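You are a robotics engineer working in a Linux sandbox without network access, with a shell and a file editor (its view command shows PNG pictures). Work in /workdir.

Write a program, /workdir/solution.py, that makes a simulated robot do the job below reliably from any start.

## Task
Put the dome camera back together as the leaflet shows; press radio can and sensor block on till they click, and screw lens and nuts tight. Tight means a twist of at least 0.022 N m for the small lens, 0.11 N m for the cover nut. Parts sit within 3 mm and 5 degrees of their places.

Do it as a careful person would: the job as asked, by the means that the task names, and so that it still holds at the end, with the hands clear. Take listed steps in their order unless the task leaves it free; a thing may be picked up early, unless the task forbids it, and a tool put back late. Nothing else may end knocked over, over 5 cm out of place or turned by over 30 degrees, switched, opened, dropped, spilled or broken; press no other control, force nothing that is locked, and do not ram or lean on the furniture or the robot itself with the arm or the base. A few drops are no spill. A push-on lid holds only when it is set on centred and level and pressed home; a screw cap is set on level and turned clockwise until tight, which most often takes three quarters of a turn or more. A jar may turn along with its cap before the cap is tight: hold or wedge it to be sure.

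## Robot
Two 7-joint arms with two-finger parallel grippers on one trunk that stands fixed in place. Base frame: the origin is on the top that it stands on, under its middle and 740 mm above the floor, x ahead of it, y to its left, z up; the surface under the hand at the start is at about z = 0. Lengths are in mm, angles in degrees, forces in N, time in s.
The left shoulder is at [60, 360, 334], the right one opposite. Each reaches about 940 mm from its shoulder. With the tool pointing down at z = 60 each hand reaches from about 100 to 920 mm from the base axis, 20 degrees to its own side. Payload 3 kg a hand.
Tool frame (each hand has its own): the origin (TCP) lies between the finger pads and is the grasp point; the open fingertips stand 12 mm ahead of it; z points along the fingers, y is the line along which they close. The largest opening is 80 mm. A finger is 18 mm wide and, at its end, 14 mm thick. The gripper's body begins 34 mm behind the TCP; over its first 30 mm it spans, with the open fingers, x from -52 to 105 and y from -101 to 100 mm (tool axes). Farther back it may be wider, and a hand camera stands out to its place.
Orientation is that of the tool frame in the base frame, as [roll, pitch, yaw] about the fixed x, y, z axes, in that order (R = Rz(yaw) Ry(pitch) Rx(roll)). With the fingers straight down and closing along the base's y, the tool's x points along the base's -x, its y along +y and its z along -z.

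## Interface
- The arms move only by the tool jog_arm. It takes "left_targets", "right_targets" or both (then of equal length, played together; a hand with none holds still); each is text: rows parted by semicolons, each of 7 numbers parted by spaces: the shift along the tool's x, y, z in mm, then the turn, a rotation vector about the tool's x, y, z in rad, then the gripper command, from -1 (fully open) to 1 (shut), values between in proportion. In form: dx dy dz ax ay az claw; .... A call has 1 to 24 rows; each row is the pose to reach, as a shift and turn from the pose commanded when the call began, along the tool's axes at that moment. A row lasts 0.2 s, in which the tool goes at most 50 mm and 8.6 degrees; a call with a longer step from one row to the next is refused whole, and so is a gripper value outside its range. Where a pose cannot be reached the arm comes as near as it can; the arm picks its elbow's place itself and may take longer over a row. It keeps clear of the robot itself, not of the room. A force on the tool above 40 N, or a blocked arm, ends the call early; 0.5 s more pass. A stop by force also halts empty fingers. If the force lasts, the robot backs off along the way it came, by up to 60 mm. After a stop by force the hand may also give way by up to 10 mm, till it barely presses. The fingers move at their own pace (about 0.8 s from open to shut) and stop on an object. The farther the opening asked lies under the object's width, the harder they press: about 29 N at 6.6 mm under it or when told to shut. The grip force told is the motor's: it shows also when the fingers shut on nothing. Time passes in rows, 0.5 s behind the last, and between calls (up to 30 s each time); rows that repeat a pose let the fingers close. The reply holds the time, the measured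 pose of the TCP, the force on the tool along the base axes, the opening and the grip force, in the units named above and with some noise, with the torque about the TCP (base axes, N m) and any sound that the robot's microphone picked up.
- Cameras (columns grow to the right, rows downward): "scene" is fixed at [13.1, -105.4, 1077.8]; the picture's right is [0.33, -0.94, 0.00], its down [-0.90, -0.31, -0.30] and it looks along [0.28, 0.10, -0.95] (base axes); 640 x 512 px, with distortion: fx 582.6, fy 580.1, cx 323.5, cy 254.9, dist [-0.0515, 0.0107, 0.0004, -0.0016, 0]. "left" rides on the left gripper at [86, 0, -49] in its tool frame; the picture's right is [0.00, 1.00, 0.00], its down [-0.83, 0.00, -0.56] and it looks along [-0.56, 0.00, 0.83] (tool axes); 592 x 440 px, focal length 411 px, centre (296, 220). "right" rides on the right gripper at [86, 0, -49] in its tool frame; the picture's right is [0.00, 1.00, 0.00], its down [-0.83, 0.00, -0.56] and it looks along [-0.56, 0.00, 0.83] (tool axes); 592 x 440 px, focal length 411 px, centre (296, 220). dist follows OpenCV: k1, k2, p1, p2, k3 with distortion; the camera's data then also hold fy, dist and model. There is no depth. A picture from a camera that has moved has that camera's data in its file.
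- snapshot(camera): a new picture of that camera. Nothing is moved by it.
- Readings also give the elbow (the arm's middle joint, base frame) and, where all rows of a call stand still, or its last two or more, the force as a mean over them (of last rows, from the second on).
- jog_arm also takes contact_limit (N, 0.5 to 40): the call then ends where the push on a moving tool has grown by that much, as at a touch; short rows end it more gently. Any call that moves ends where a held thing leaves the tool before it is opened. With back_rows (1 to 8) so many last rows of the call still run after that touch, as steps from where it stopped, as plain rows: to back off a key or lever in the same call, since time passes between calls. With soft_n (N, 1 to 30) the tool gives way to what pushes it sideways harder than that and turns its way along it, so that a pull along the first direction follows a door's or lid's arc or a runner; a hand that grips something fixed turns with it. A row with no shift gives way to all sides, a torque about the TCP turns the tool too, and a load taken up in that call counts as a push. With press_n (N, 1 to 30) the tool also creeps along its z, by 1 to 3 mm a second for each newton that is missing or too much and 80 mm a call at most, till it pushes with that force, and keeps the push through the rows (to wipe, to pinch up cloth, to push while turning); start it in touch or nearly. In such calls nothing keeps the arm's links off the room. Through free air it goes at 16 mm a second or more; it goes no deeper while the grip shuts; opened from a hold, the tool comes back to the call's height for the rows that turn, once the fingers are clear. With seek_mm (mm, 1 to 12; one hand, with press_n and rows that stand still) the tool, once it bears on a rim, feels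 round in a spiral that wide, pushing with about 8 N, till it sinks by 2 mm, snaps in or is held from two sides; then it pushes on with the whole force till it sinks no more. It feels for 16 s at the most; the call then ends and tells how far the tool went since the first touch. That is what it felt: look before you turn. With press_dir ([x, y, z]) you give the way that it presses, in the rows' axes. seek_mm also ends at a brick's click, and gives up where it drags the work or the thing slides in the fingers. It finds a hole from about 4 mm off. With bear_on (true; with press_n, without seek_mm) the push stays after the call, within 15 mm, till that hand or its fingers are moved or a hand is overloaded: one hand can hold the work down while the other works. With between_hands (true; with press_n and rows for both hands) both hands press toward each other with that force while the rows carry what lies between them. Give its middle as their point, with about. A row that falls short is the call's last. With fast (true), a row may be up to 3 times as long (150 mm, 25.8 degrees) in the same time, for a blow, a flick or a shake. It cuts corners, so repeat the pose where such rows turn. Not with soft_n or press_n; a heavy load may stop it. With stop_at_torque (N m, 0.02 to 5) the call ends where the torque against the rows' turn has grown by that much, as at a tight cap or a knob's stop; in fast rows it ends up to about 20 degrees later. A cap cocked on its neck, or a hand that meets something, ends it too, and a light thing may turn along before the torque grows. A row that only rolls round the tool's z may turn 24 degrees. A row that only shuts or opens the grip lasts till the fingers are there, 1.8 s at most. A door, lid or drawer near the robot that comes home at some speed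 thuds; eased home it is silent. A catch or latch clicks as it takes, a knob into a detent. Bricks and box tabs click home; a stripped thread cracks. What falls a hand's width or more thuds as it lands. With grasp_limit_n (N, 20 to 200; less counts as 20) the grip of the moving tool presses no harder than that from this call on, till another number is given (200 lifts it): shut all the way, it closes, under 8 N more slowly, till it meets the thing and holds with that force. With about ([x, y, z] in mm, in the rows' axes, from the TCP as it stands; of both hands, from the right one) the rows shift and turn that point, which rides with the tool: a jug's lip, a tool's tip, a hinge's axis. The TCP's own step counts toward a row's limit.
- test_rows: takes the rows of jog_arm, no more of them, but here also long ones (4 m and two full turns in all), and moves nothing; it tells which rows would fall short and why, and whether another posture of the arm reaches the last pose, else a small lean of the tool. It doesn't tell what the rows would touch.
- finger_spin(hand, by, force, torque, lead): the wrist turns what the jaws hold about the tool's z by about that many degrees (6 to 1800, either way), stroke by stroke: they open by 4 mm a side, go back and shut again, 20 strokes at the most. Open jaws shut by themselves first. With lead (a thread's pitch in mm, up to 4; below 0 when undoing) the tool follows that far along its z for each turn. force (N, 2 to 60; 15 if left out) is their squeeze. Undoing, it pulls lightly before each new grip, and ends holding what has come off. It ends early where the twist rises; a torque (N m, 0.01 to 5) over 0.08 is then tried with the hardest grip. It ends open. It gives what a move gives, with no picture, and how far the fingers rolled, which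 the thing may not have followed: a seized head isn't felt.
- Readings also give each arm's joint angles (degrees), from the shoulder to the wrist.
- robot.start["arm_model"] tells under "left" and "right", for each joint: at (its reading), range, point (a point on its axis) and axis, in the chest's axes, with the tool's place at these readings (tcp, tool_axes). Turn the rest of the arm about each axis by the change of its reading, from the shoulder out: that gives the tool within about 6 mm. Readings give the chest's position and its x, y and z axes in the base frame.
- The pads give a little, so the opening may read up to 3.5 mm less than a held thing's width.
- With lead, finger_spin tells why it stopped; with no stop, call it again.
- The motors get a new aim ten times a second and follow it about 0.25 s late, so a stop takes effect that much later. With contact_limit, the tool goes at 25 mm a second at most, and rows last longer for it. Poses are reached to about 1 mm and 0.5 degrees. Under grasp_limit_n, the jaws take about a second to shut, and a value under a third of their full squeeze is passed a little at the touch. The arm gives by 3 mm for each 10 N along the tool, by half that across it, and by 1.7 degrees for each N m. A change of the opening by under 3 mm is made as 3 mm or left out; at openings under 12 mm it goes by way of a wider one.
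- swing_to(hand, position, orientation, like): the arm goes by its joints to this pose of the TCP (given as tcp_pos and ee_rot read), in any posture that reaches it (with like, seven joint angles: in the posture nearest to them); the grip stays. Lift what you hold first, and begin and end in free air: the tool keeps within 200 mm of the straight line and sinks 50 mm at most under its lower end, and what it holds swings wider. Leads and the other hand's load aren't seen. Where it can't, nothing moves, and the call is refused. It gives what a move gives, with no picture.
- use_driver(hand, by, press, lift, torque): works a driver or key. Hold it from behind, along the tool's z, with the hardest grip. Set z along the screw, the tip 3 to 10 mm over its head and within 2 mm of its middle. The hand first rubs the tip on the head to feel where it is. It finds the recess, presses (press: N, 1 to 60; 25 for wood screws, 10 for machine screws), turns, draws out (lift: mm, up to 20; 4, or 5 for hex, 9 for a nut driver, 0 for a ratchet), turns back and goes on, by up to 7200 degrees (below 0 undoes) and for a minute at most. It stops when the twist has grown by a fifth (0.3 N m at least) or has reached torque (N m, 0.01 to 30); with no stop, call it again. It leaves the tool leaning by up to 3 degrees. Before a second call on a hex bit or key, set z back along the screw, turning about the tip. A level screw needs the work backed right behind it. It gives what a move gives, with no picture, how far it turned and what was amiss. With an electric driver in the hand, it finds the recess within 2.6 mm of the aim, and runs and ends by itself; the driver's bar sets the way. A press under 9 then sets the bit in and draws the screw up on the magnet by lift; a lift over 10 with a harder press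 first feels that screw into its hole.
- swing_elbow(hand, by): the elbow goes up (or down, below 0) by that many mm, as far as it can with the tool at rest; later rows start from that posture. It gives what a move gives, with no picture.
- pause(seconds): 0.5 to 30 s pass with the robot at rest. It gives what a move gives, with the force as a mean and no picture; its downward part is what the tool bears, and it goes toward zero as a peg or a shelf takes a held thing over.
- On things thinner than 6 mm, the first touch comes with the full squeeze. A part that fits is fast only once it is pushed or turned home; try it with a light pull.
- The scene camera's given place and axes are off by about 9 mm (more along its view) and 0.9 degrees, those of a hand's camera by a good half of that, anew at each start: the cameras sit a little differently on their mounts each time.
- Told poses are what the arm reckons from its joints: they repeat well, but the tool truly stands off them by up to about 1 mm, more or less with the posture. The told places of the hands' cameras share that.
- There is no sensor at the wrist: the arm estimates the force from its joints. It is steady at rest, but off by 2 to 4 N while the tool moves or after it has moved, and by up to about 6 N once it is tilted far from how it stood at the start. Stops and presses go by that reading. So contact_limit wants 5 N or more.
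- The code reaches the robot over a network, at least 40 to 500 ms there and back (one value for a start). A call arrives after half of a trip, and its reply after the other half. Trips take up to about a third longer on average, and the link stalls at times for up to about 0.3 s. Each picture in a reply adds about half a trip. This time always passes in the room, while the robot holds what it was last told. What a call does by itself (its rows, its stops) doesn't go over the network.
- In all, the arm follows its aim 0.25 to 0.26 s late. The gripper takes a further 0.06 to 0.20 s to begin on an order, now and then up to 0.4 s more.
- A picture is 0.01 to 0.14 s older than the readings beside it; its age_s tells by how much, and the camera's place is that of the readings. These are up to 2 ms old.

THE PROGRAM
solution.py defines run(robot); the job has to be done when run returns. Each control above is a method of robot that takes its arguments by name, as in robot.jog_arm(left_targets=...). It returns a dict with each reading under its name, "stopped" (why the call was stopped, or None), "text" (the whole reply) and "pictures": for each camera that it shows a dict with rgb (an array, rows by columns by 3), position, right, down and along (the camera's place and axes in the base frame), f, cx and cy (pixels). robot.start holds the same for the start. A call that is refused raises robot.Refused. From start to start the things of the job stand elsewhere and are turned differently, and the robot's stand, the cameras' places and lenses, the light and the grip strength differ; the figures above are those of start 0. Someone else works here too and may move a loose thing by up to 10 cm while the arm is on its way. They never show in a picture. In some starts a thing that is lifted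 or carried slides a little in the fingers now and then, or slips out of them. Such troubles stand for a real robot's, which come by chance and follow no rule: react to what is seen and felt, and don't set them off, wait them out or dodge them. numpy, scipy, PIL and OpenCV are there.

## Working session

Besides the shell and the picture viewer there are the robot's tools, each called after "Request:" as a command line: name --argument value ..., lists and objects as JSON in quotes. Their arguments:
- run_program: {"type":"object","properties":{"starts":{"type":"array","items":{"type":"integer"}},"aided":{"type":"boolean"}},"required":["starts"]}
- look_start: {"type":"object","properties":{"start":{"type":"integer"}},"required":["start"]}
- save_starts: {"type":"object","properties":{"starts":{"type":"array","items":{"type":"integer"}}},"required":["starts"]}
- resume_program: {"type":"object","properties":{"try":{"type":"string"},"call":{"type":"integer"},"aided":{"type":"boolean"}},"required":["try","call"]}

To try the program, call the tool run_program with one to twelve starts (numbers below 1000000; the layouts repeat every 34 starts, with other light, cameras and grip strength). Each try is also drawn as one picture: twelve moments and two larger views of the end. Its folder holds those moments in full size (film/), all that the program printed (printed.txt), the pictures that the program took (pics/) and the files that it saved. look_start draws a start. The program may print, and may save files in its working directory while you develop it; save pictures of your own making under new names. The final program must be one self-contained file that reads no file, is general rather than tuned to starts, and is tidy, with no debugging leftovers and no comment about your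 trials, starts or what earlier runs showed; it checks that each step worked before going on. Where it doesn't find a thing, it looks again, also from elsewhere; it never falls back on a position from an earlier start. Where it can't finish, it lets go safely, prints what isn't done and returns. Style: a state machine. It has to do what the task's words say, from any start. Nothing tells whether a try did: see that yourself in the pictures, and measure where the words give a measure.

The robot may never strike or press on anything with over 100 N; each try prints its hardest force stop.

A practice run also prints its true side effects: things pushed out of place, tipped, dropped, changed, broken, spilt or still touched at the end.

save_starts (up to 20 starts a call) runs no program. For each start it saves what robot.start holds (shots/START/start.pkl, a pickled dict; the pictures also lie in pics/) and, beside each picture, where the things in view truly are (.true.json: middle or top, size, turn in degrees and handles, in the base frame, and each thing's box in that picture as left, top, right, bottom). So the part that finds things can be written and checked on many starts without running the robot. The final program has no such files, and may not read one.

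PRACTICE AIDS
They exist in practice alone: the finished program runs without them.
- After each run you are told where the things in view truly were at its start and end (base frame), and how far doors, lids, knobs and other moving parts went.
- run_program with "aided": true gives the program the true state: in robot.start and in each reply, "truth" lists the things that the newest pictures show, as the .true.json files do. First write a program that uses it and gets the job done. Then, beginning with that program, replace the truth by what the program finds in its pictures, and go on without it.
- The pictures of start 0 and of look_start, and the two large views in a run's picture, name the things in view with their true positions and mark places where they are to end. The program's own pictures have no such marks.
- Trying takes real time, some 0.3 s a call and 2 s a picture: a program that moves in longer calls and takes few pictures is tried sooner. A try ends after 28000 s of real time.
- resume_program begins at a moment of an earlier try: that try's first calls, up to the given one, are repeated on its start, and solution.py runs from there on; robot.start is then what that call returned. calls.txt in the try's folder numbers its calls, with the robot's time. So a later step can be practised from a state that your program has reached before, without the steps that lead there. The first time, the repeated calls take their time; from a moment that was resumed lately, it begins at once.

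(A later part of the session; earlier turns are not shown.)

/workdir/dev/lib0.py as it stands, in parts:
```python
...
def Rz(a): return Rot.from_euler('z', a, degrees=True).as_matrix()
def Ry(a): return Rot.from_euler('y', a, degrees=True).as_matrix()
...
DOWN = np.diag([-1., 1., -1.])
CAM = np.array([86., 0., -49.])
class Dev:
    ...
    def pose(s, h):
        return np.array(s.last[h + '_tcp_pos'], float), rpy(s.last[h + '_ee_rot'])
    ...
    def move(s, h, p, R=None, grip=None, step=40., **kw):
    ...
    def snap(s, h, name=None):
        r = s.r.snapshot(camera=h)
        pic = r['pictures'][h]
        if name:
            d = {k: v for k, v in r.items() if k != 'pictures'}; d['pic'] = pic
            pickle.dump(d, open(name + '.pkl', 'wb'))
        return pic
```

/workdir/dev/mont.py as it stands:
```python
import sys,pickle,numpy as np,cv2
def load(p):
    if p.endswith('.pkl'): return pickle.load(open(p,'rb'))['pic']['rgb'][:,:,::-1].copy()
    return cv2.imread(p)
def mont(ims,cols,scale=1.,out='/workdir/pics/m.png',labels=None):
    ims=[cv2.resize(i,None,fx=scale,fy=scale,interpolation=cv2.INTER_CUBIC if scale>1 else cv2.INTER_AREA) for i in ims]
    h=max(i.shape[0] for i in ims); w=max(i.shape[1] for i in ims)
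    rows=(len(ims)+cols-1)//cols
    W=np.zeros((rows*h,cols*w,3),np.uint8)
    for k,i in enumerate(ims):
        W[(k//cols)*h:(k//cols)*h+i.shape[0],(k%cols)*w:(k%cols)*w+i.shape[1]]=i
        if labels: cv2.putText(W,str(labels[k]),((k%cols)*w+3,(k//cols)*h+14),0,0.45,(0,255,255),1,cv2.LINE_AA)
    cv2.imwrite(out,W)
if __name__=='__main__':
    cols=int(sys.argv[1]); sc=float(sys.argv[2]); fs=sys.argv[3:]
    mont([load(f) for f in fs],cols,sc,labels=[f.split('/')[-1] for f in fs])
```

View /workdir/pics/m.png

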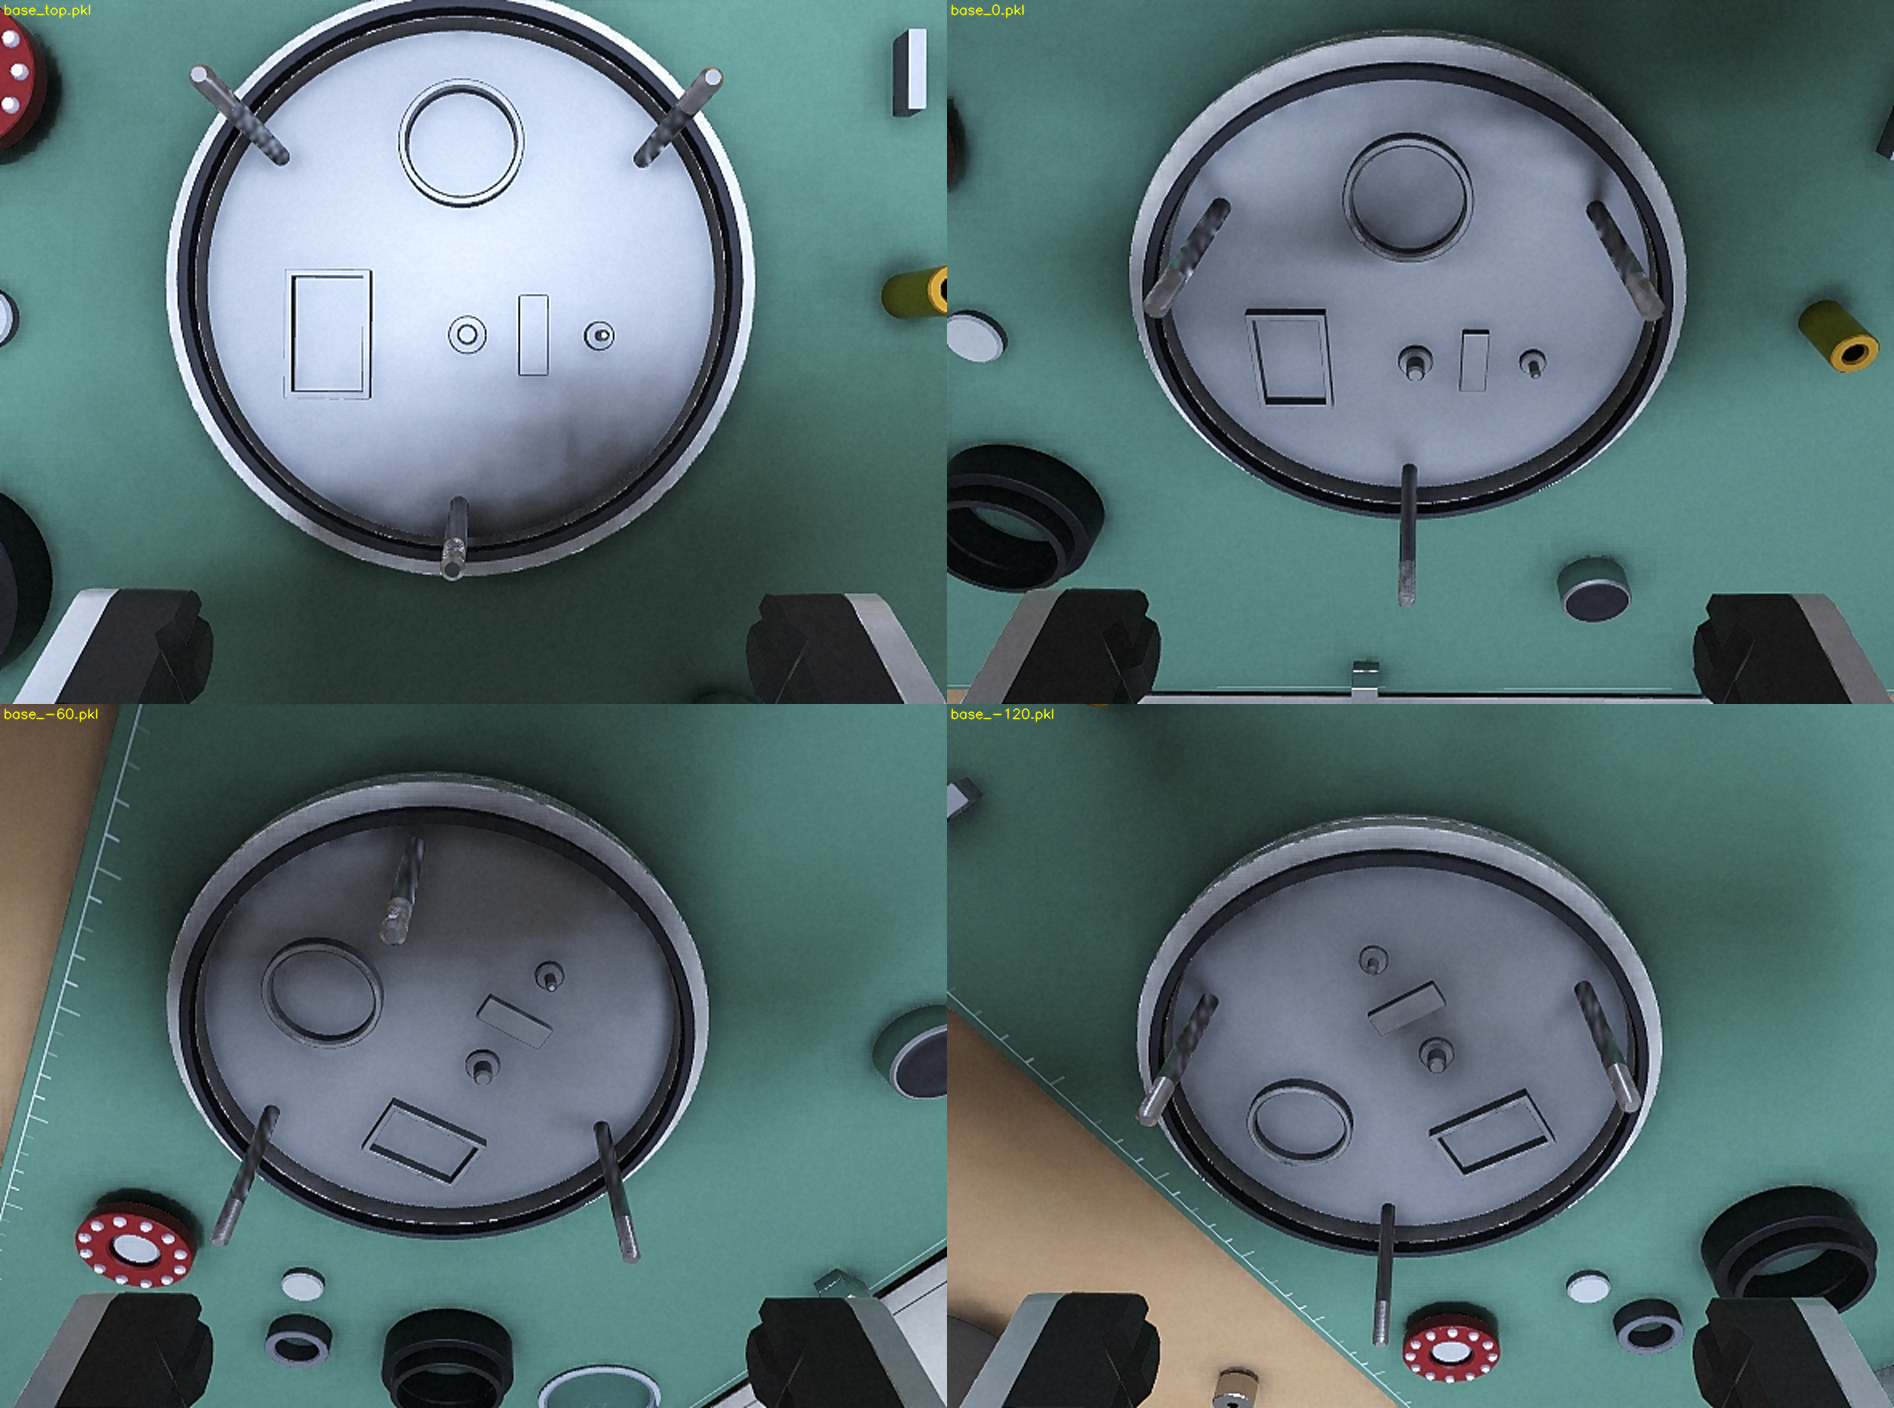

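```bash
cd /workdir/dev; cat > lib1.py <<'E'
class Kin:
    def __init__(s, m, chest, axes):
        A = np.array(axes, float).T
        s.q0 = np.array(m['at']); s.lim = np.array(m['range'])
        s.pt = np.array(m['point']) @ A.T + chest
        s.ax = np.array(m['axis']) @ A.T; s.ax /= np.linalg.norm(s.ax, axis=1)[:, None]
        s.tcp = A @ np.array(m['tcp']) + chest
        s.R = Rot.from_matrix(A @ np.array(m['tool_axes']).T).as_matrix()
    def fk(s, q):
        R = np.eye(3); t = np.zeros(3); P = []; W = []
        for i in range(7):
            P.append(R @ s.pt[i] + t); W.append(R @ s.ax[i])
            Ri = cv2.Rodrigues(s.ax[i] * math.radians(q[i] - s.q0[i]))[0]
            t = R @ (s.pt[i] - Ri @ s.pt[i]) + t; R = R @ Ri
        return R @ s.tcp + t, R @ s.R, np.array(P), np.array(W)
    def ik(s, p, R, q, n=60):
        q = np.array(q, float)
        lo, hi = s.lim[:, 0], s.lim[:, 1]
        for it in range(n):
            pc, Rc, P, W = s.fk(q)
            e = np.r_[(p - pc) / 300., cv2.Rodrigues(R @ Rc.T)[0].ravel()]
            J = np.vstack([np.cross(W, pc - P).T / 300., W.T])
            Ji = J.T @ np.linalg.inv(J @ J.T + 1e-4 * np.eye(6))
            g = np.zeros(7); g[2] = -0.3 * q[2]; g[4] = -0.3 * q[4]
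            g += 6 * (np.maximum(0, lo + 12 - q) - np.maximum(0, q - hi + 12))
            g = np.clip(g, -15, 15) * (it < n - 8)
            dq = np.degrees(Ji @ e) + g - Ji @ (J @ g)
            q = np.clip(q + dq * min(1, 20 / (np.abs(dq).max() + 1e-9)), lo, hi)
        pc, Rc, _, _ = s.fk(q)
        return q, np.linalg.norm(p - pc) + 300 * np.linalg.norm(cv2.Rodrigues(R @ Rc.T)[0])
    def best(s, p, R):
        out = []
        sg = s.ax[0][2]
        b = sg * math.degrees(math.atan2(p[1] - s.pt[0][1], p[0] - s.pt[0][0]))
        for q3 in (0, 50, -50):
            for q7 in (-170, -45, 80):
                q, e = s.ik(np.array(p, float), R, [b - q3, 20, q3, 130, 0, 30, q7])
                m = min((q - s.lim[:, 0]).min(), (s.lim[:, 1] - q).min())
                if e < 1: out.append((abs(q[2]) + abs(q[4]) + 10 * max(0, 12 - m), q))
        return min(out, key=lambda x: x[0])[1] if out else None
E
cat > t1.py <<'E'
exec(open('lib0.py').read()); exec(open('lib1.py').read())
import time
st=pickle.load(open('../shots/0/start.pkl','rb'))
K={h:Kin(st['arm_model'][h],np.array(st['chest position']),st['chest axes']) for h in('left','right')}
np.set_printoptions(precision=1,suppress=True,linewidth=150)
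print(K['left'].fk([25.6, -5.4, 30.1, 159.6, 5.9, 25.2, 50.1])[0],[283.1, 50.2, 136.2])
print(K['right'].fk([-18.8, -11.6, 111.8, 168.9, 55.9, 12.6, -51.8])[0],[128.4, -73.1, 65.4])
for h,p in [('left',[300,45,40]),('left',[211,405,18]),('left',[211,405,120]),('left',[191,342,18]),('left',[167,206,12]),('left',[15,212,12]),('right',[15,212,12]),('right',[211,405,18]),('right',[127,-86,12]),('right',[200,-342,15])]:
    for yaw in (0,-90,90,180):
        t=time.time(); q=K[h].best(p,Rz(yaw)@DOWN); print(h,p,yaw,q,None if q is None else K[h].fk(q)[2][3],round(time.time()-t,2))
E
python3 t1.py; cd ../runs/005_start0; python3 ../../dev/mont.py 3 1.05 p7.pkl p8.pkl p9.pkl p10.pkl p11.pkl p15.pkl
```

```text
[282.5  50.2 135.8] [283.1, 50.2, 136.2]
[128.4 -73.4  65.4] [128.4, -73.1, 65.4]
left [300, 45, 40] 0 [ 52.7  16.4   0.  154.9   0.    8.8  52.7] [161.9 226.5 614. ] 0.07
left [300, 45, 40] -90 [ 52.7  16.4   0.  154.9   0.    8.8 -37.3] [161.9 226.4 613.9] 0.07
left [300, 45, 40] 90 [  33.    17.3   14.2  153.9  -24.5   10.1 -199.3] [191.9 250.4 611.8] 0.07
left [300, 45, 40] 180 [  52.7   16.4    0.   154.9    0.     8.8 -127.3] [161.8 226.4 613.9] 0.07
left [211, 405, 18] 0 None None 0.07
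left [211, 405, 18] -90 [  1.3  16.9  -4.3 166.  156.5   3.1 110.7] [230.4 362.5 612.5] 0.07
left [211, 405, 18] 90 None None 0.07
left [211, 405, 18] 180 None None 0.07
left [211, 405, 120] 0 None None 0.07
left [211, 405, 120] -90 None None 0.07
left [211, 405, 120] 90 None None 0.07
left [211, 405, 120] 180 None None 0.07
left [191, 342, 18] 0 [  60.4   16.9  -23.8  173.4  142.9   11.2 -105.9] [169.9 234.1 614.5] 0.07
left [191, 342, 18] -90 [ -44.6   16.9   23.8  173.4 -142.8   11.2   31.7] [200.1 451.6 614.4] 0.07
left [191, 342, 18] 90 [ 60.4  16.9 -23.8 173.4 142.9  11.2 -15.9] [169.9 234.1 614.5] 0.07
left [191, 342, 18] 180 [ -44.5   16.9   23.8  173.4 -142.8   11.2  -58.3] [200.1 451.5 614.5] 0.07
left [167, 206, 12] 0 [  16.1   19.1   16.   166.2 -131.2    6.9 -197.3] [224.9 289.1 606.7] 0.07
left [167, 206, 12] -90 None None 0.07
left [167, 206, 12] 90 [  10.9   19.3   19.7  166.9 -128.9    8.3 -111.3] [229.4 299.2 606.4] 0.07
left [167, 206, 12] 180 [ 78.3  19.1  -5.4 163.3 142.    2.9 111.1] [104.4 184.6 605.8] 0.07
left [15, 212, 12] 0 None None 0.07
left [15, 212, 12] -90 [  87.2   18.4    5.7  166.  -157.     4.7 -200.2] [ 60.2 182.3 607.9] 0.07
left [15, 212, 12] 90 None None 0.07
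left [15, 212, 12] 180 None None 0.07
right [15, 212, 12] 0 [ 94.5  36.8  -0.  119.4  -0.   23.7  94.5] [  39.9 -105.   537.4] 0.07
right [15, 212, 12] -90 [  94.5   36.9   -0.   119.4   -0.    23.7 -175.5] [  39.9 -105.   537.3] 0.07
right [15, 212, 12] 90 [ 94.5  36.8  -0.  119.4   0.   23.7   4.5] [  39.9 -105.   537.4] 0.07
right [15, 212, 12] 180 [ 94.5  36.9   0.  119.4  -0.   23.7 -85.5] [  39.9 -105.   537.3] 0.07
right [211, 405, 18] 0 [78.8 69.7  0.  53.5  0.  56.8 78.8] [122.9 -40.9 366.2] 0.07
right [211, 405, 18] -90 [  78.8   69.7    0.    53.5    0.    56.8 -191.2] [122.9 -40.9 366.1] 0.07
right [211, 405, 18] 90 [ 78.8  69.7   0.   53.5   0.   56.8 -11.2] [122.9 -40.9 366.2] 0.07
right [211, 405, 18] 180 [  78.8   69.7    0.    53.5    0.    56.8 -101.2] [122.9 -40.9 366.1] 0.07
right [127, -86, 12] 0 [ 76.2  17.3  -0.  171.7   0.   -9.1  76.2] [ 101.  -192.   611.1] 0.07
right [127, -86, 12] -90 [  76.2   17.3   -0.   171.7    0.    -9.1 -193.8] [ 101.  -192.   611.1] 0.07
right [127, -86, 12] 90 [ 76.2  17.3  -0.  171.7   0.   -9.1 -13.8] [ 101.  -192.   611.1] 0.07
right [127, -86, 12] 180 [  76.2   17.3   -0.   171.7    0.    -9.1 -103.8] [ 101.  -192.   611.1] 0.07
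right [200, -342, 15] 0 [  58.8   18.   -23.5  172.2  140.9   11.3 -105.1] [ 175.9 -231.5  611. ] 0.07
right [200, -342, 15] -90 [ -44.3   18.    23.5  172.2 -141.    11.3 -150.4] [ 204.3 -455.   611. ] 0.07
right [200, -342, 15] 90 [ -44.4   18.    23.5  172.2 -140.9   11.3   29.5] [ 204.2 -455.1  611. ] 0.07
right [200, -342, 15] 180 None None 0.07
```

View /workdir/pics/m.png

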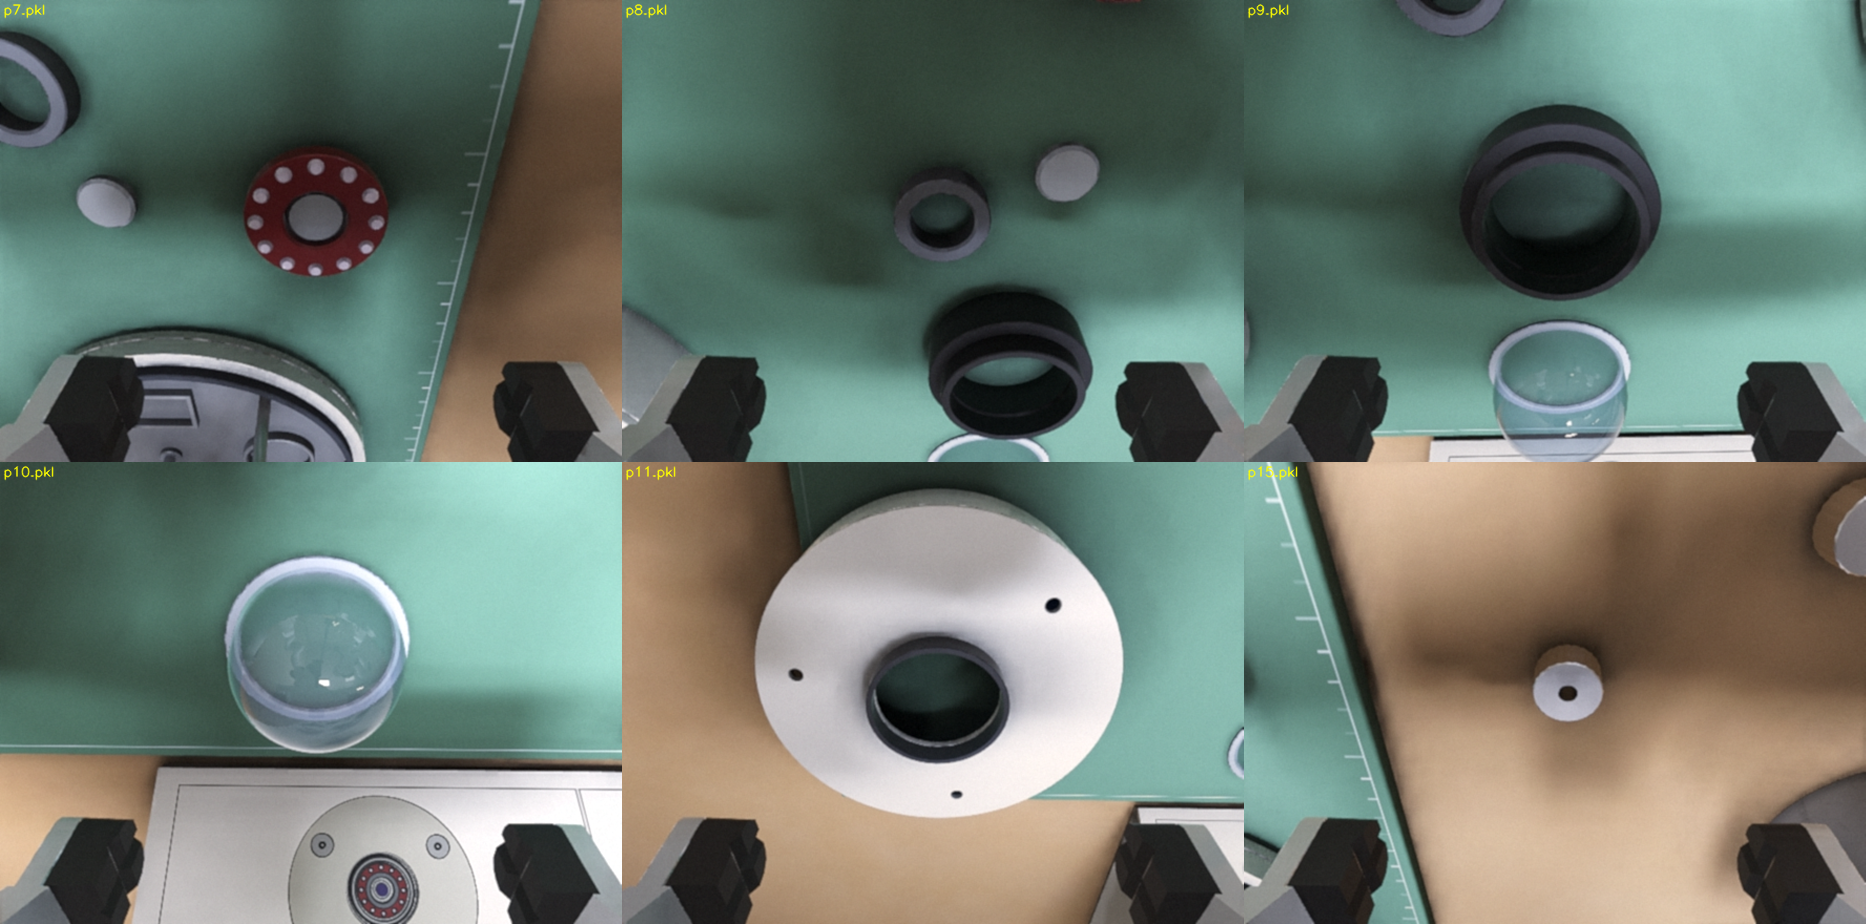

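```bash
cd /workdir/dev; cat > lib2.py <<'E'
class Dev2(Dev):
    def __init__(s, robot):
        super().__init__(robot)
        st = robot.start
        m = st.get('arm_model') or pickle.load(open('/workdir/shots/0/start.pkl', 'rb'))['arm_model']
        s.K = {h: Kin(m[h], np.array(st['chest position']), st['chest axes']) for h in ('left', 'right')}
    def st(s, h, tag=''):
        L = s.last
        print(tag, L['clock'], L[h + '_tcp_pos'], L[h + '_ee_rot'], 'q', L[h + '_joint angles'], 'F', L[h + '_wrist_force'], 'T', L[h + '_torque'], 'gap', L[h + '_finger_gap'], L[h + '_gripper_force'], {k: v for k, v in L.items() if not k.startswith(('left_', 'right_', 'chest', 'text', 'pictures', 'truth', 'clock', 'left joints', 'right joints')) and v})
    def swing(s, h, p, R, q=None):
        if q is None: q = s.K[h].best(p, R)
        if q is None: print('no ik', h, p); return False
        try:
            s.last = s.r.swing_to(hand=h, position=[float(v) for v in p], orientation=[float(v) for v in Rot.from_matrix(R).as_euler('xyz', degrees=True)], like=[float(v) for v in q])
        except s.r.Refused as e:
            print('refused', h, p, e); return False
        if s.last['stopped']: print('stopped', s.last['stopped'])
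        return True
    def swq(s, h, q):
        p, R, _, _ = s.K[h].fk(q)
        return s.swing(h, p, R, q)
    def park(s, h): return s.swq(h, [-25, -25, 0, 115, 0, 90, -25])
    def view(s, h, target, dist, R, name=None, up=140):
        along = R @ np.array([-0.5624, 0, 0.8269])
        p = np.array(target) - along * dist - R @ CAM
        p0, R0 = s.pose(h)
        if p0[2] < up - 5: s.move(h, [p0[0], p0[1], up])
        if not s.swing(h, [p[0], p[1], max(up, p[2])], R): return
        if p[2] < up: s.move(h, p, R)
        s.st(h, name)
        return s.snap(h, name)
E
cat > e3.py <<'E'
def run(robot):
    d = Dev2(robot)
    TOP = Ry(34.2) @ DOWN
    d.move('right', [400, -400, 400], DOWN)
    d.move('left', [400, 300, 400], DOWN)
    d.park('right'); d.st('right', 'park')
    d.view('left', [60, 0, 50], 330, Rz(-120) @ DOWN, 'stand1')
    d.view('left', [30, 0, 80], 330, Rz(180) @ DOWN, 'stand2')
    d.view('left', [30, 0, 80], 330, Rz(180) @ Ry(-25) @ DOWN, 'stand3')
    d.view('left', [487, 196, 19], 115, DOWN, 'block')
    d.view('left', [501, 24, 14], 115, DOWN, 'can')
    d.view('left', [429, 120, 14], 115, DOWN, 'spk')
    d.view('left', [397, 387, 17], 115, DOWN, 'lens')
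    d.view('left', [339, 300, 20], 160, TOP, 'main_top')
    d.view('left', [339, 300, 20], 130, DOWN, 'main0')
    d.view('left', [339, 300, 20], 130, Rz(-90) @ DOWN, 'main1')
    d.view('left', [302, 171, 18], 115, Rz(-90) @ DOWN, 'spacer')
    d.swing('left', [400, 300, 400], DOWN)
    d.park('left')
    d.view('right', [230, 241, 17], 115, Rz(90) @ DOWN, 'power')
    d.view('right', [184, 299, 12], 115, Rz(90) @ DOWN, 'desic')
    d.view('right', [211, 405, 18], 115, Rz(90) @ DOWN, 'spacer2')
    d.swing('right', [350, -250, 300], DOWN)
    d.swing('left', [380, 150, 250], DOWN)
    HOR = Rz(90) @ Ry(-50) @ DOWN
    for k, yaw in enumerate([0, -90, 180]):
        d.swing('left', [380, 150, 250], Rz(yaw) @ DOWN); d.st('left')
        d.view('right', [380, 150, 300], 330, HOR, f'hand{k}')
    d.swing('right', [350, -250, 300], DOWN)
E
cat lib0.py lib1.py lib2.py e3.py > ../solution.py
```

```text
(no output)
```

Request:
run_program --starts '[0]' --aided true

```text
start 0: the program ran to its end; ended at 73 s after 50 calls; force stops 1, the hardest at 78 N; side effects: none; picture: runs/006_start0/film.png
truly, at the start (base frame, mm): power board middle [230.0, 241.0, 17.0], turned -82.0 degrees; desiccant block middle [184.0, 299.0, 12.0], turned -134.0 degrees; small loudspeaker middle [429.0, 120.0, 14.0], turned -167.0 degrees; brass spacer middle [302.0, 171.0, 18.0], turned 96.0 degrees; brass spacer middle [167.0, 206.0, 10.0], turned -107.0 degrees; brass spacer middle [211.0, 405.0, 18.0], turned -118.0 degrees; camera mainboard middle [339.0, 300.0, 20.0], turned -90.0 degrees; infrared ring middle [245.0, -90.0, 18.0], turned -90.0 degrees; lens hood middle [323.0, -125.0, 13.0], turned -152.0 degrees; black liner middle [385.0, -100.0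, 20.0], turned -90.0 degrees; clear bubble middle [470.0, -100.0, 27.0], turned -90.0 degrees; dome cover middle [419.0, -295.0, 30.0], turned 45.0 degrees; radio can middle [501.0, 24.0, 14.0], turned -3.0 degrees; sensor block middle [487.0, 196.0, 19.0], turned -16.0 degrees; small lens middle [397.0, 387.0, 17.0], turned 159.0 degrees; cover nut middle [127.0, -86.0, 7.0], turned -65.0 degrees
truly, at the end (base frame, mm): power board middle [230.0, 241.0, 17.0], turned -82.0 degrees; desiccant block middle [184.0, 299.0, 12.0], turned -134.0 degrees; small loudspeaker middle [429.0, 120.0, 14.0], turned -167.0 degrees; brass spacer middle [302.0, 171.0, 18.0], turned 96.0 degrees; brass spacer middle [167.0, 206.0, 10.0], turned -107.0 degrees; brass spacer middle [211.0, 405.0, 18.0], turned -118.0 degrees; camera mainboard middle [339.0, 300.0, 20.0], turned -90.0 degrees; infrared ring middle [245.0, -90.0, 18.0], turned -90.0 degrees; lens hood middle [323.0, -125.0, 13.0], turned -152.0 degrees; black liner middle [385.0, -100.0, 20.0], turned -90.0 degrees; clear bubble middle [470.0, -100.0, 27.0], turned -90.0 degrees; dome cover middle [419.0, -295.0, 30.0], turned 45.0 degrees; radio can middle [501.0, 24.0, 14.0], turned -3.0 degrees; sensor block middle [487.0, 196.0, 19.0], turned -16.0 degrees; cover nut middle [127.0, -86.0, 7.0], turned -65.0 degrees; cover nut middle [57.0, -130.0, 7.0], turned 59.0 degrees
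5.1 [380.3, 150.6, 249.8] [-179.9, 0.0, 179.8] q [32.2, -22.2, 1.0, 155.1, 0.6, 47.1, 32.5] F [-0.2, 1.2, -0.7] T [-0.04, -0.16, -0.26] gap 79.9 0.0 {'stops so far': '1, the hardest at 78 N'}
stopped stopped (right hand): the arm was blocked (forearm on something outside); the commanded pose is now the measured one
hand0 58.1 [369.0, -155.8, 346.0] [163.6, 22.0, -134.8] q [42.7, -42.8, -16.8, 159.8, 14.7, 46.5, -28.5] F [0.2, -2.5, 0.5] T [0.15, -0.15, 0.21] gap 79.9 0.0 {'stopped': 'stopped (right hand): the arm was blocked (forearm on something outside); the commanded pose is now the measured one', 'hardest press of base, trunk or arm so far': '51 N', 'stops so far': '2, the hardest at 78 N', 'stopped (right hand)': 'the arm was blocked (forearm on something outside); the commanded pose is now the measured one'}
 61.5 [380.1, 150.2, 249.7] [-179.9, 0.0, 90.0] q [33.5, -22.1, -0.2, 155.0, -0.1, 47.2, -56.7] F [-0.5, 0.7, -1.8] T [0.17, 0.14, -0.05] gap 79.9 0.1 {'hardest press of base, trunk or arm so far': '51 N', 'stops so far': '2, the hardest at 78 N'}
stopped stopped (right hand): the arm was blocked; the commanded pose is now the measured one
hand1 63.7 [371.5, -145.2, 352.2] [163.8, 26.4, -129.1] q [43.6, -42.3, -17.0, 159.5, 19.1, 44.9, -37.3] F [0.3, -3.1, 0.4] T [0.27, -0.14, 0.28] gap 79.9 0.0 {'stopped': 'stopped (right hand): the arm was blocked; the commanded pose is now the measured one', 'hardest press of base, trunk or arm so far': '51 N', 'stops so far': '3, the hardest at 78 N', 'stopped (right hand)': 'the arm was blocked; the commanded pose is now the measured one'}
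 67.1 [379.6, 149.8, 249.6] [-179.8, -0.1, 0.0] q [34.3, -22.1, -0.9, 155.1, -0.8, 47.1, -146.0] F [-0.7, 0.7, -1.0] T [0.06, -0.11, -0.37] gap 79.9 0.0 {'hardest press of base, trunk or arm so far': '51 N', 'stops so far': '3, the hardest at 78 N'}
stopped stopped (right hand): the arm was blocked (forearm on something outside); the commanded pose is now the measured one
hand2 69.6 [375.9, -135.1, 358.1] [165.1, 30.9, -122.9] q [44.8, -41.4, -17.5, 158.8, 23.5, 43.2, -46.5] F [0.4, -1.2, -0.6] T [0.26, -0.06, 0.24] gap 79.9 0.0 {'stopped': 'stopped (right hand): the arm was blocked (forearm on something outside); the commanded pose is now the measured one', 'hardest press of base, trunk or arm so far': '76 N', 'stops so far': '4, the hardest at 78 N', 'stopped (right hand)': 'the arm was blocked (forearm on something outside); the commanded pose is now the measured one'}
```

```bash
cd /workdir; R=$(ls -d runs/* | tail -1); cd $R; python3 ../../dev/mont.py 3 1.05 block.pkl can.pkl spk.pkl lens.pkl main_top.pkl main0.pkl spacer.pkl power.pkl desic.pkl
```

```text
Traceback (most recent call last):
  File "/workdir/runs/006_start0/../../dev/mont.py", line 16, in <module>
    mont([load(f) for f in fs],cols,sc,labels=[f.split('/')[-1] for f in fs])
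          ~~~~^^^
  File "/workdir/runs/006_start0/../../dev/mont.py", line 3, in load
    if p.endswith('.pkl'): return pickle.load(open(p,'rb'))['pic']['rgb'][:,:,::-1].copy()
                                              ~~~~^^^^^^^^
FileNotFoundError: [Errno 2] No such file or directory: 'main0.pkl'
```

View /workdir/pics/m.png

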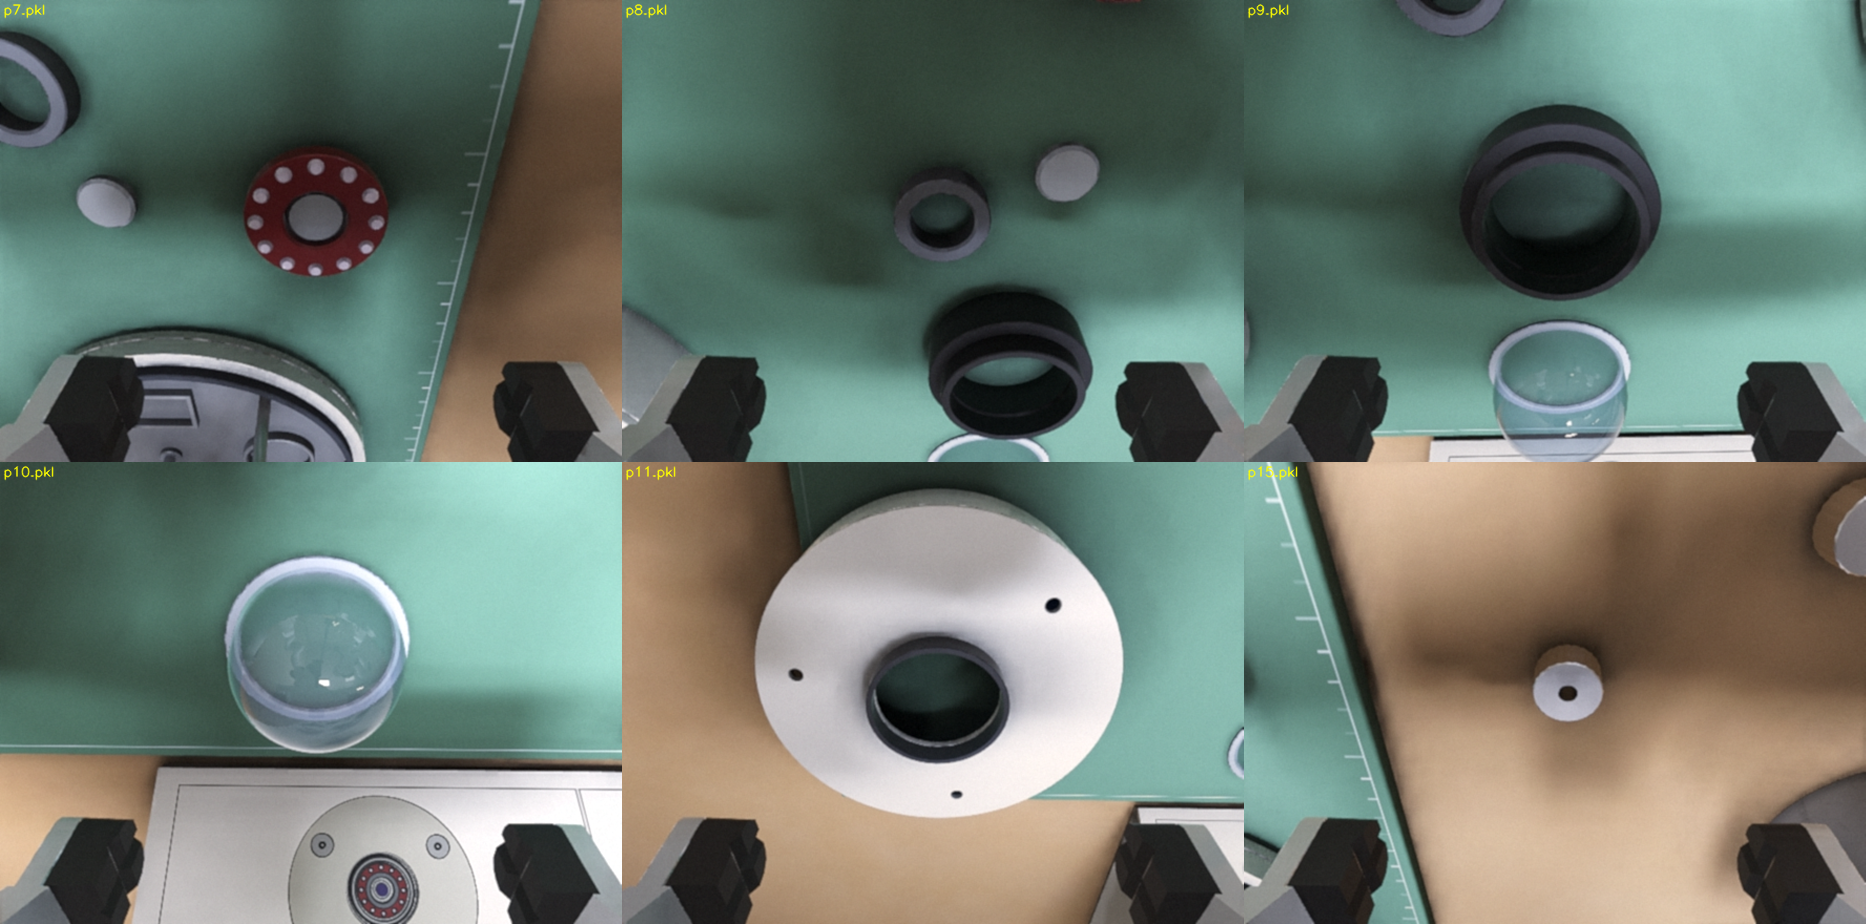

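```bash
cd /workdir/runs/006_start0; cut -c1-330 printed.txt | head -32; ls *.pkl; python3 ../../dev/mont.py 3 1 stand1.pkl stand2.pkl stand3.pkl film/09*.png film/10*.png film/11*.png
```

```text
stopped stopped (right hand): the force on the tool passed its limit at 78 N (the readings are from after the stop); the commanded pose is now the measured one
park 6.0 [432.7, -498.3, 504.1] [178.2, -0.2, 178.9] q [-19.5, -28.1, -1.2, 121.3, 1.0, 87.5, -19.6] F [-1.5, 3.4, -4.7] T [-0.16, -0.21, -0.04] gap 79.9 0.1 {'stopped': 'stopped (right hand): the force on the tool passed its limit at 78 N (the readings are from after the stop); the commanded pose is now the measured one', 'stop
stand1 9.1 [109.6, 85.8, 274.0] [-180.0, -0.1, 59.8] q [78.9, -48.5, 0.9, 169.0, 0.7, 59.5, -41.0] F [0.6, 1.3, -1.0] T [-0.05, 0.1, -0.2] gap 79.9 0.0 {'stops so far': '1, the hardest at 78 N'}
stand2 11.8 [129.6, -0.2, 304.1] [179.9, 0.0, -0.1] q [78.5, -30.6, 0.5, 153.2, 0.3, 57.3, -101.3] F [1.0, 1.1, -1.2] T [0.03, 0.21, -0.17] gap 79.9 0.0 {'stops so far': '1, the hardest at 78 N'}
stand3 13.9 [215.0, -0.2, 240.5] [-179.9, 25.0, -0.2] q [61.6, -11.7, -3.3, 145.3, 23.1, 62.2, -135.5] F [-2.1, 1.8, -0.9] T [-0.42, -0.13, 0.07] gap 79.9 0.1 {'stops so far': '1, the hardest at 78 N'}
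block 20.1 [508.9, 196.7, 66.0] [179.9, 0.3, 179.9] q [20.7, 19.0, -0.6, 141.1, 0.1, 19.6, 19.9] F [-0.5, 1.0, -0.9] T [0.21, -0.18, -0.16] gap 79.9 0.0 {'stops so far': '1, the hardest at 78 N'}
can 24.5 [522.8, 24.0, 60.9] [180.0, 0.1, -179.9] q [35.1, 29.9, 0.8, 121.8, -0.9, 28.2, 36.7] F [0.0, 1.5, -0.1] T [-0.02, -0.07, -0.24] gap 79.9 0.1 {'stops so far': '1, the hardest at 78 N'}
spk 28.9 [450.0, 120.4, 59.8] [179.9, -0.1, -179.9] q [31.2, 18.1, 0.3, 144.5, -0.3, 17.6, 31.9] F [-0.3, 0.3, -1.0] T [-0.01, -0.17, -0.28] gap 79.9 0.0 {'stops so far': '1, the hardest at 78 N'}
lens 33.7 [419.0, 387.0, 63.5] [-179.9, -0.1, -180.0] q [-3.2, 8.1, -0.9, 162.2, 1.1, 9.8, -5.1] F [-0.1, 1.0, -0.2] T [0.11, 0.0, -0.18] gap 79.9 0.1 {'stops so far': '1, the hardest at 78 N'}
main_top 38.4 [381.7, 300.4, 91.1] [-180.0, -34.4, 179.7] q [7.8, 10.7, 0.6, 145.5, 5.3, 58.1, 3.9] F [-0.2, 1.6, 0.4] T [0.1, -0.14, 0.03] gap 79.9 0.0 {'stops so far': '1, the hardest at 78 N'}
no ik left [np.float64(351.88800000000003), np.float64(300.0), 140]
refused left [np.float64(339.0), np.float64(287.11199999999997), 140] it found no way there; nothing moved
spacer 43.6 [302.0, 149.5, 64.5] [-179.9, 0.2, 90.1] q [39.9, 4.2, 1.3, 169.0, 1.2, 6.8, -49.9] F [-0.2, 1.2, -1.7] T [0.01, 0.04, -0.28] gap 79.9 0.0 {'stops so far': '1, the hardest at 78 N'}
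refused right [np.float64(230.0), np.float64(262.324), 140] it found no way there; nothing moved
refused right [np.float64(184.0), np.float64(320.324), 140] it found no way there; nothing moved
refused right [np.float64(211.0), np.float64(426.324), 140] it found no way there; nothing moved
 55.1 [380.3, 150.6, 249.8] [-179.9, 0.0, 179.8] q [32.2, -22.2, 1.0, 155.1, 0.6, 47.1, 32.5] F [-0.2, 1.2, -0.7] T [-0.04, -0.16, -0.26] gap 79.9 0.0 {'stops so far': '1, the hardest at 78 N'}
stopped stopped (right hand): the arm was blocked (forearm on something outside); the commanded pose is now the measured one
hand0 58.1 [369.0, -155.8, 346.0] [163.6, 22.0, -134.8] q [42.7, -42.8, -16.8, 159.8, 14.7, 46.5, -28.5] F [0.2, -2.5, 0.5] T [0.15, -0.15, 0.21] gap 79.9 0.0 {'stopped': 'stopped (right hand): the arm was blocked (forearm on something outside); the commanded pose is now the measured one', 'hardest press of base, trunk or arm so
 61.5 [380.1, 150.2, 249.7] [-179.9, 0.0, 90.0] q [33.5, -22.1, -0.2, 155.0, -0.1, 47.2, -56.7] F [-0.5, 0.7, -1.8] T [0.17, 0.14, -0.05] gap 79.9 0.1 {'hardest press of base, trunk or arm so far': '51 N', 'stops so far': '2, the hardest at 78 N'}
stopped stopped (right hand): the arm was blocked; the commanded pose is now the measured one
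hand1 63.7 [371.5, -145.2, 352.2] [163.8, 26.4, -129.1] q [43.6, -42.3, -17.0, 159.5, 19.1, 44.9, -37.3] F [0.3, -3.1, 0.4] T [0.27, -0.14, 0.28] gap 79.9 0.0 {'stopped': 'stopped (right hand): the arm was blocked; the commanded pose is now the measured one', 'hardest press of base, trunk or arm so far': '51 N', 'stops so far': 
 67.1 [379.6, 149.8, 249.6] [-179.8, -0.1, 0.0] q [34.3, -22.1, -0.9, 155.1, -0.8, 47.1, -146.0] F [-0.7, 0.7, -1.0] T [0.06, -0.11, -0.37] gap 79.9 0.0 {'hardest press of base, trunk or arm so far': '51 N', 'stops so far': '3, the hardest at 78 N'}
stopped stopped (right hand): the arm was blocked (forearm on something outside); the commanded pose is now the measured one
hand2 69.6 [375.9, -135.1, 358.1] [165.1, 30.9, -122.9] q [44.8, -41.4, -17.5, 158.8, 23.5, 43.2, -46.5] F [0.4, -1.2, -0.6] T [0.26, -0.06, 0.24] gap 79.9 0.0 {'stopped': 'stopped (right hand): the arm was blocked (forearm on something outside); the commanded pose is now the measured one', 'hardest press of base, trunk or arm s
block.pkl
can.pkl
hand0.pkl
hand1.pkl
hand2.pkl
lens.pkl
main_top.pkl
spacer.pkl
spk.pkl
stand1.pkl
stand2.pkl
stand3.pkl
```

View /workdir/pics/m.png

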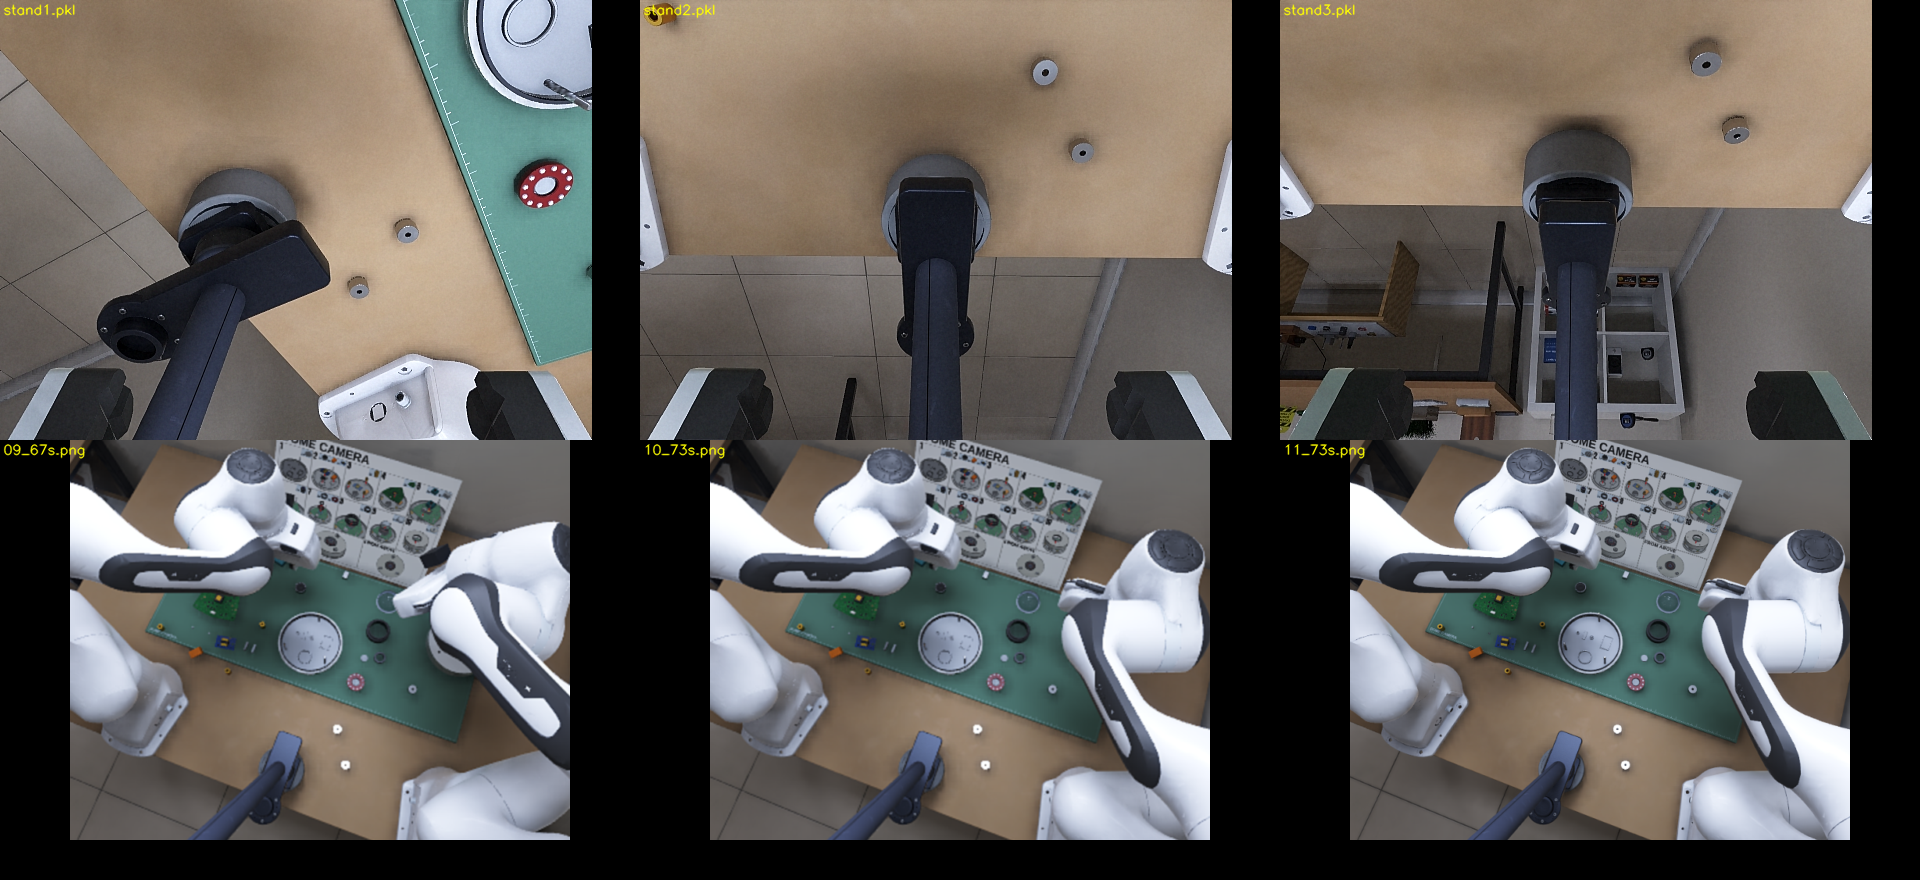

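```bash
cd /workdir/runs/006_start0; python3 - <<'E'
import sys; sys.path.insert(0,'/workdir/dev')
from mont import *
ims=[load(n+'.pkl')[140:300,216:376] for n in ['block','can','spk','lens','spacer']]
ims=[cv2.resize(i,(440,440),interpolation=cv2.INTER_CUBIC) for i in ims]
ims+= [load(n+'.pkl') for n in ['main_top','hand0','hand1','hand2']]
mont(ims,3,1.)
E
```

```text
(no output)
```

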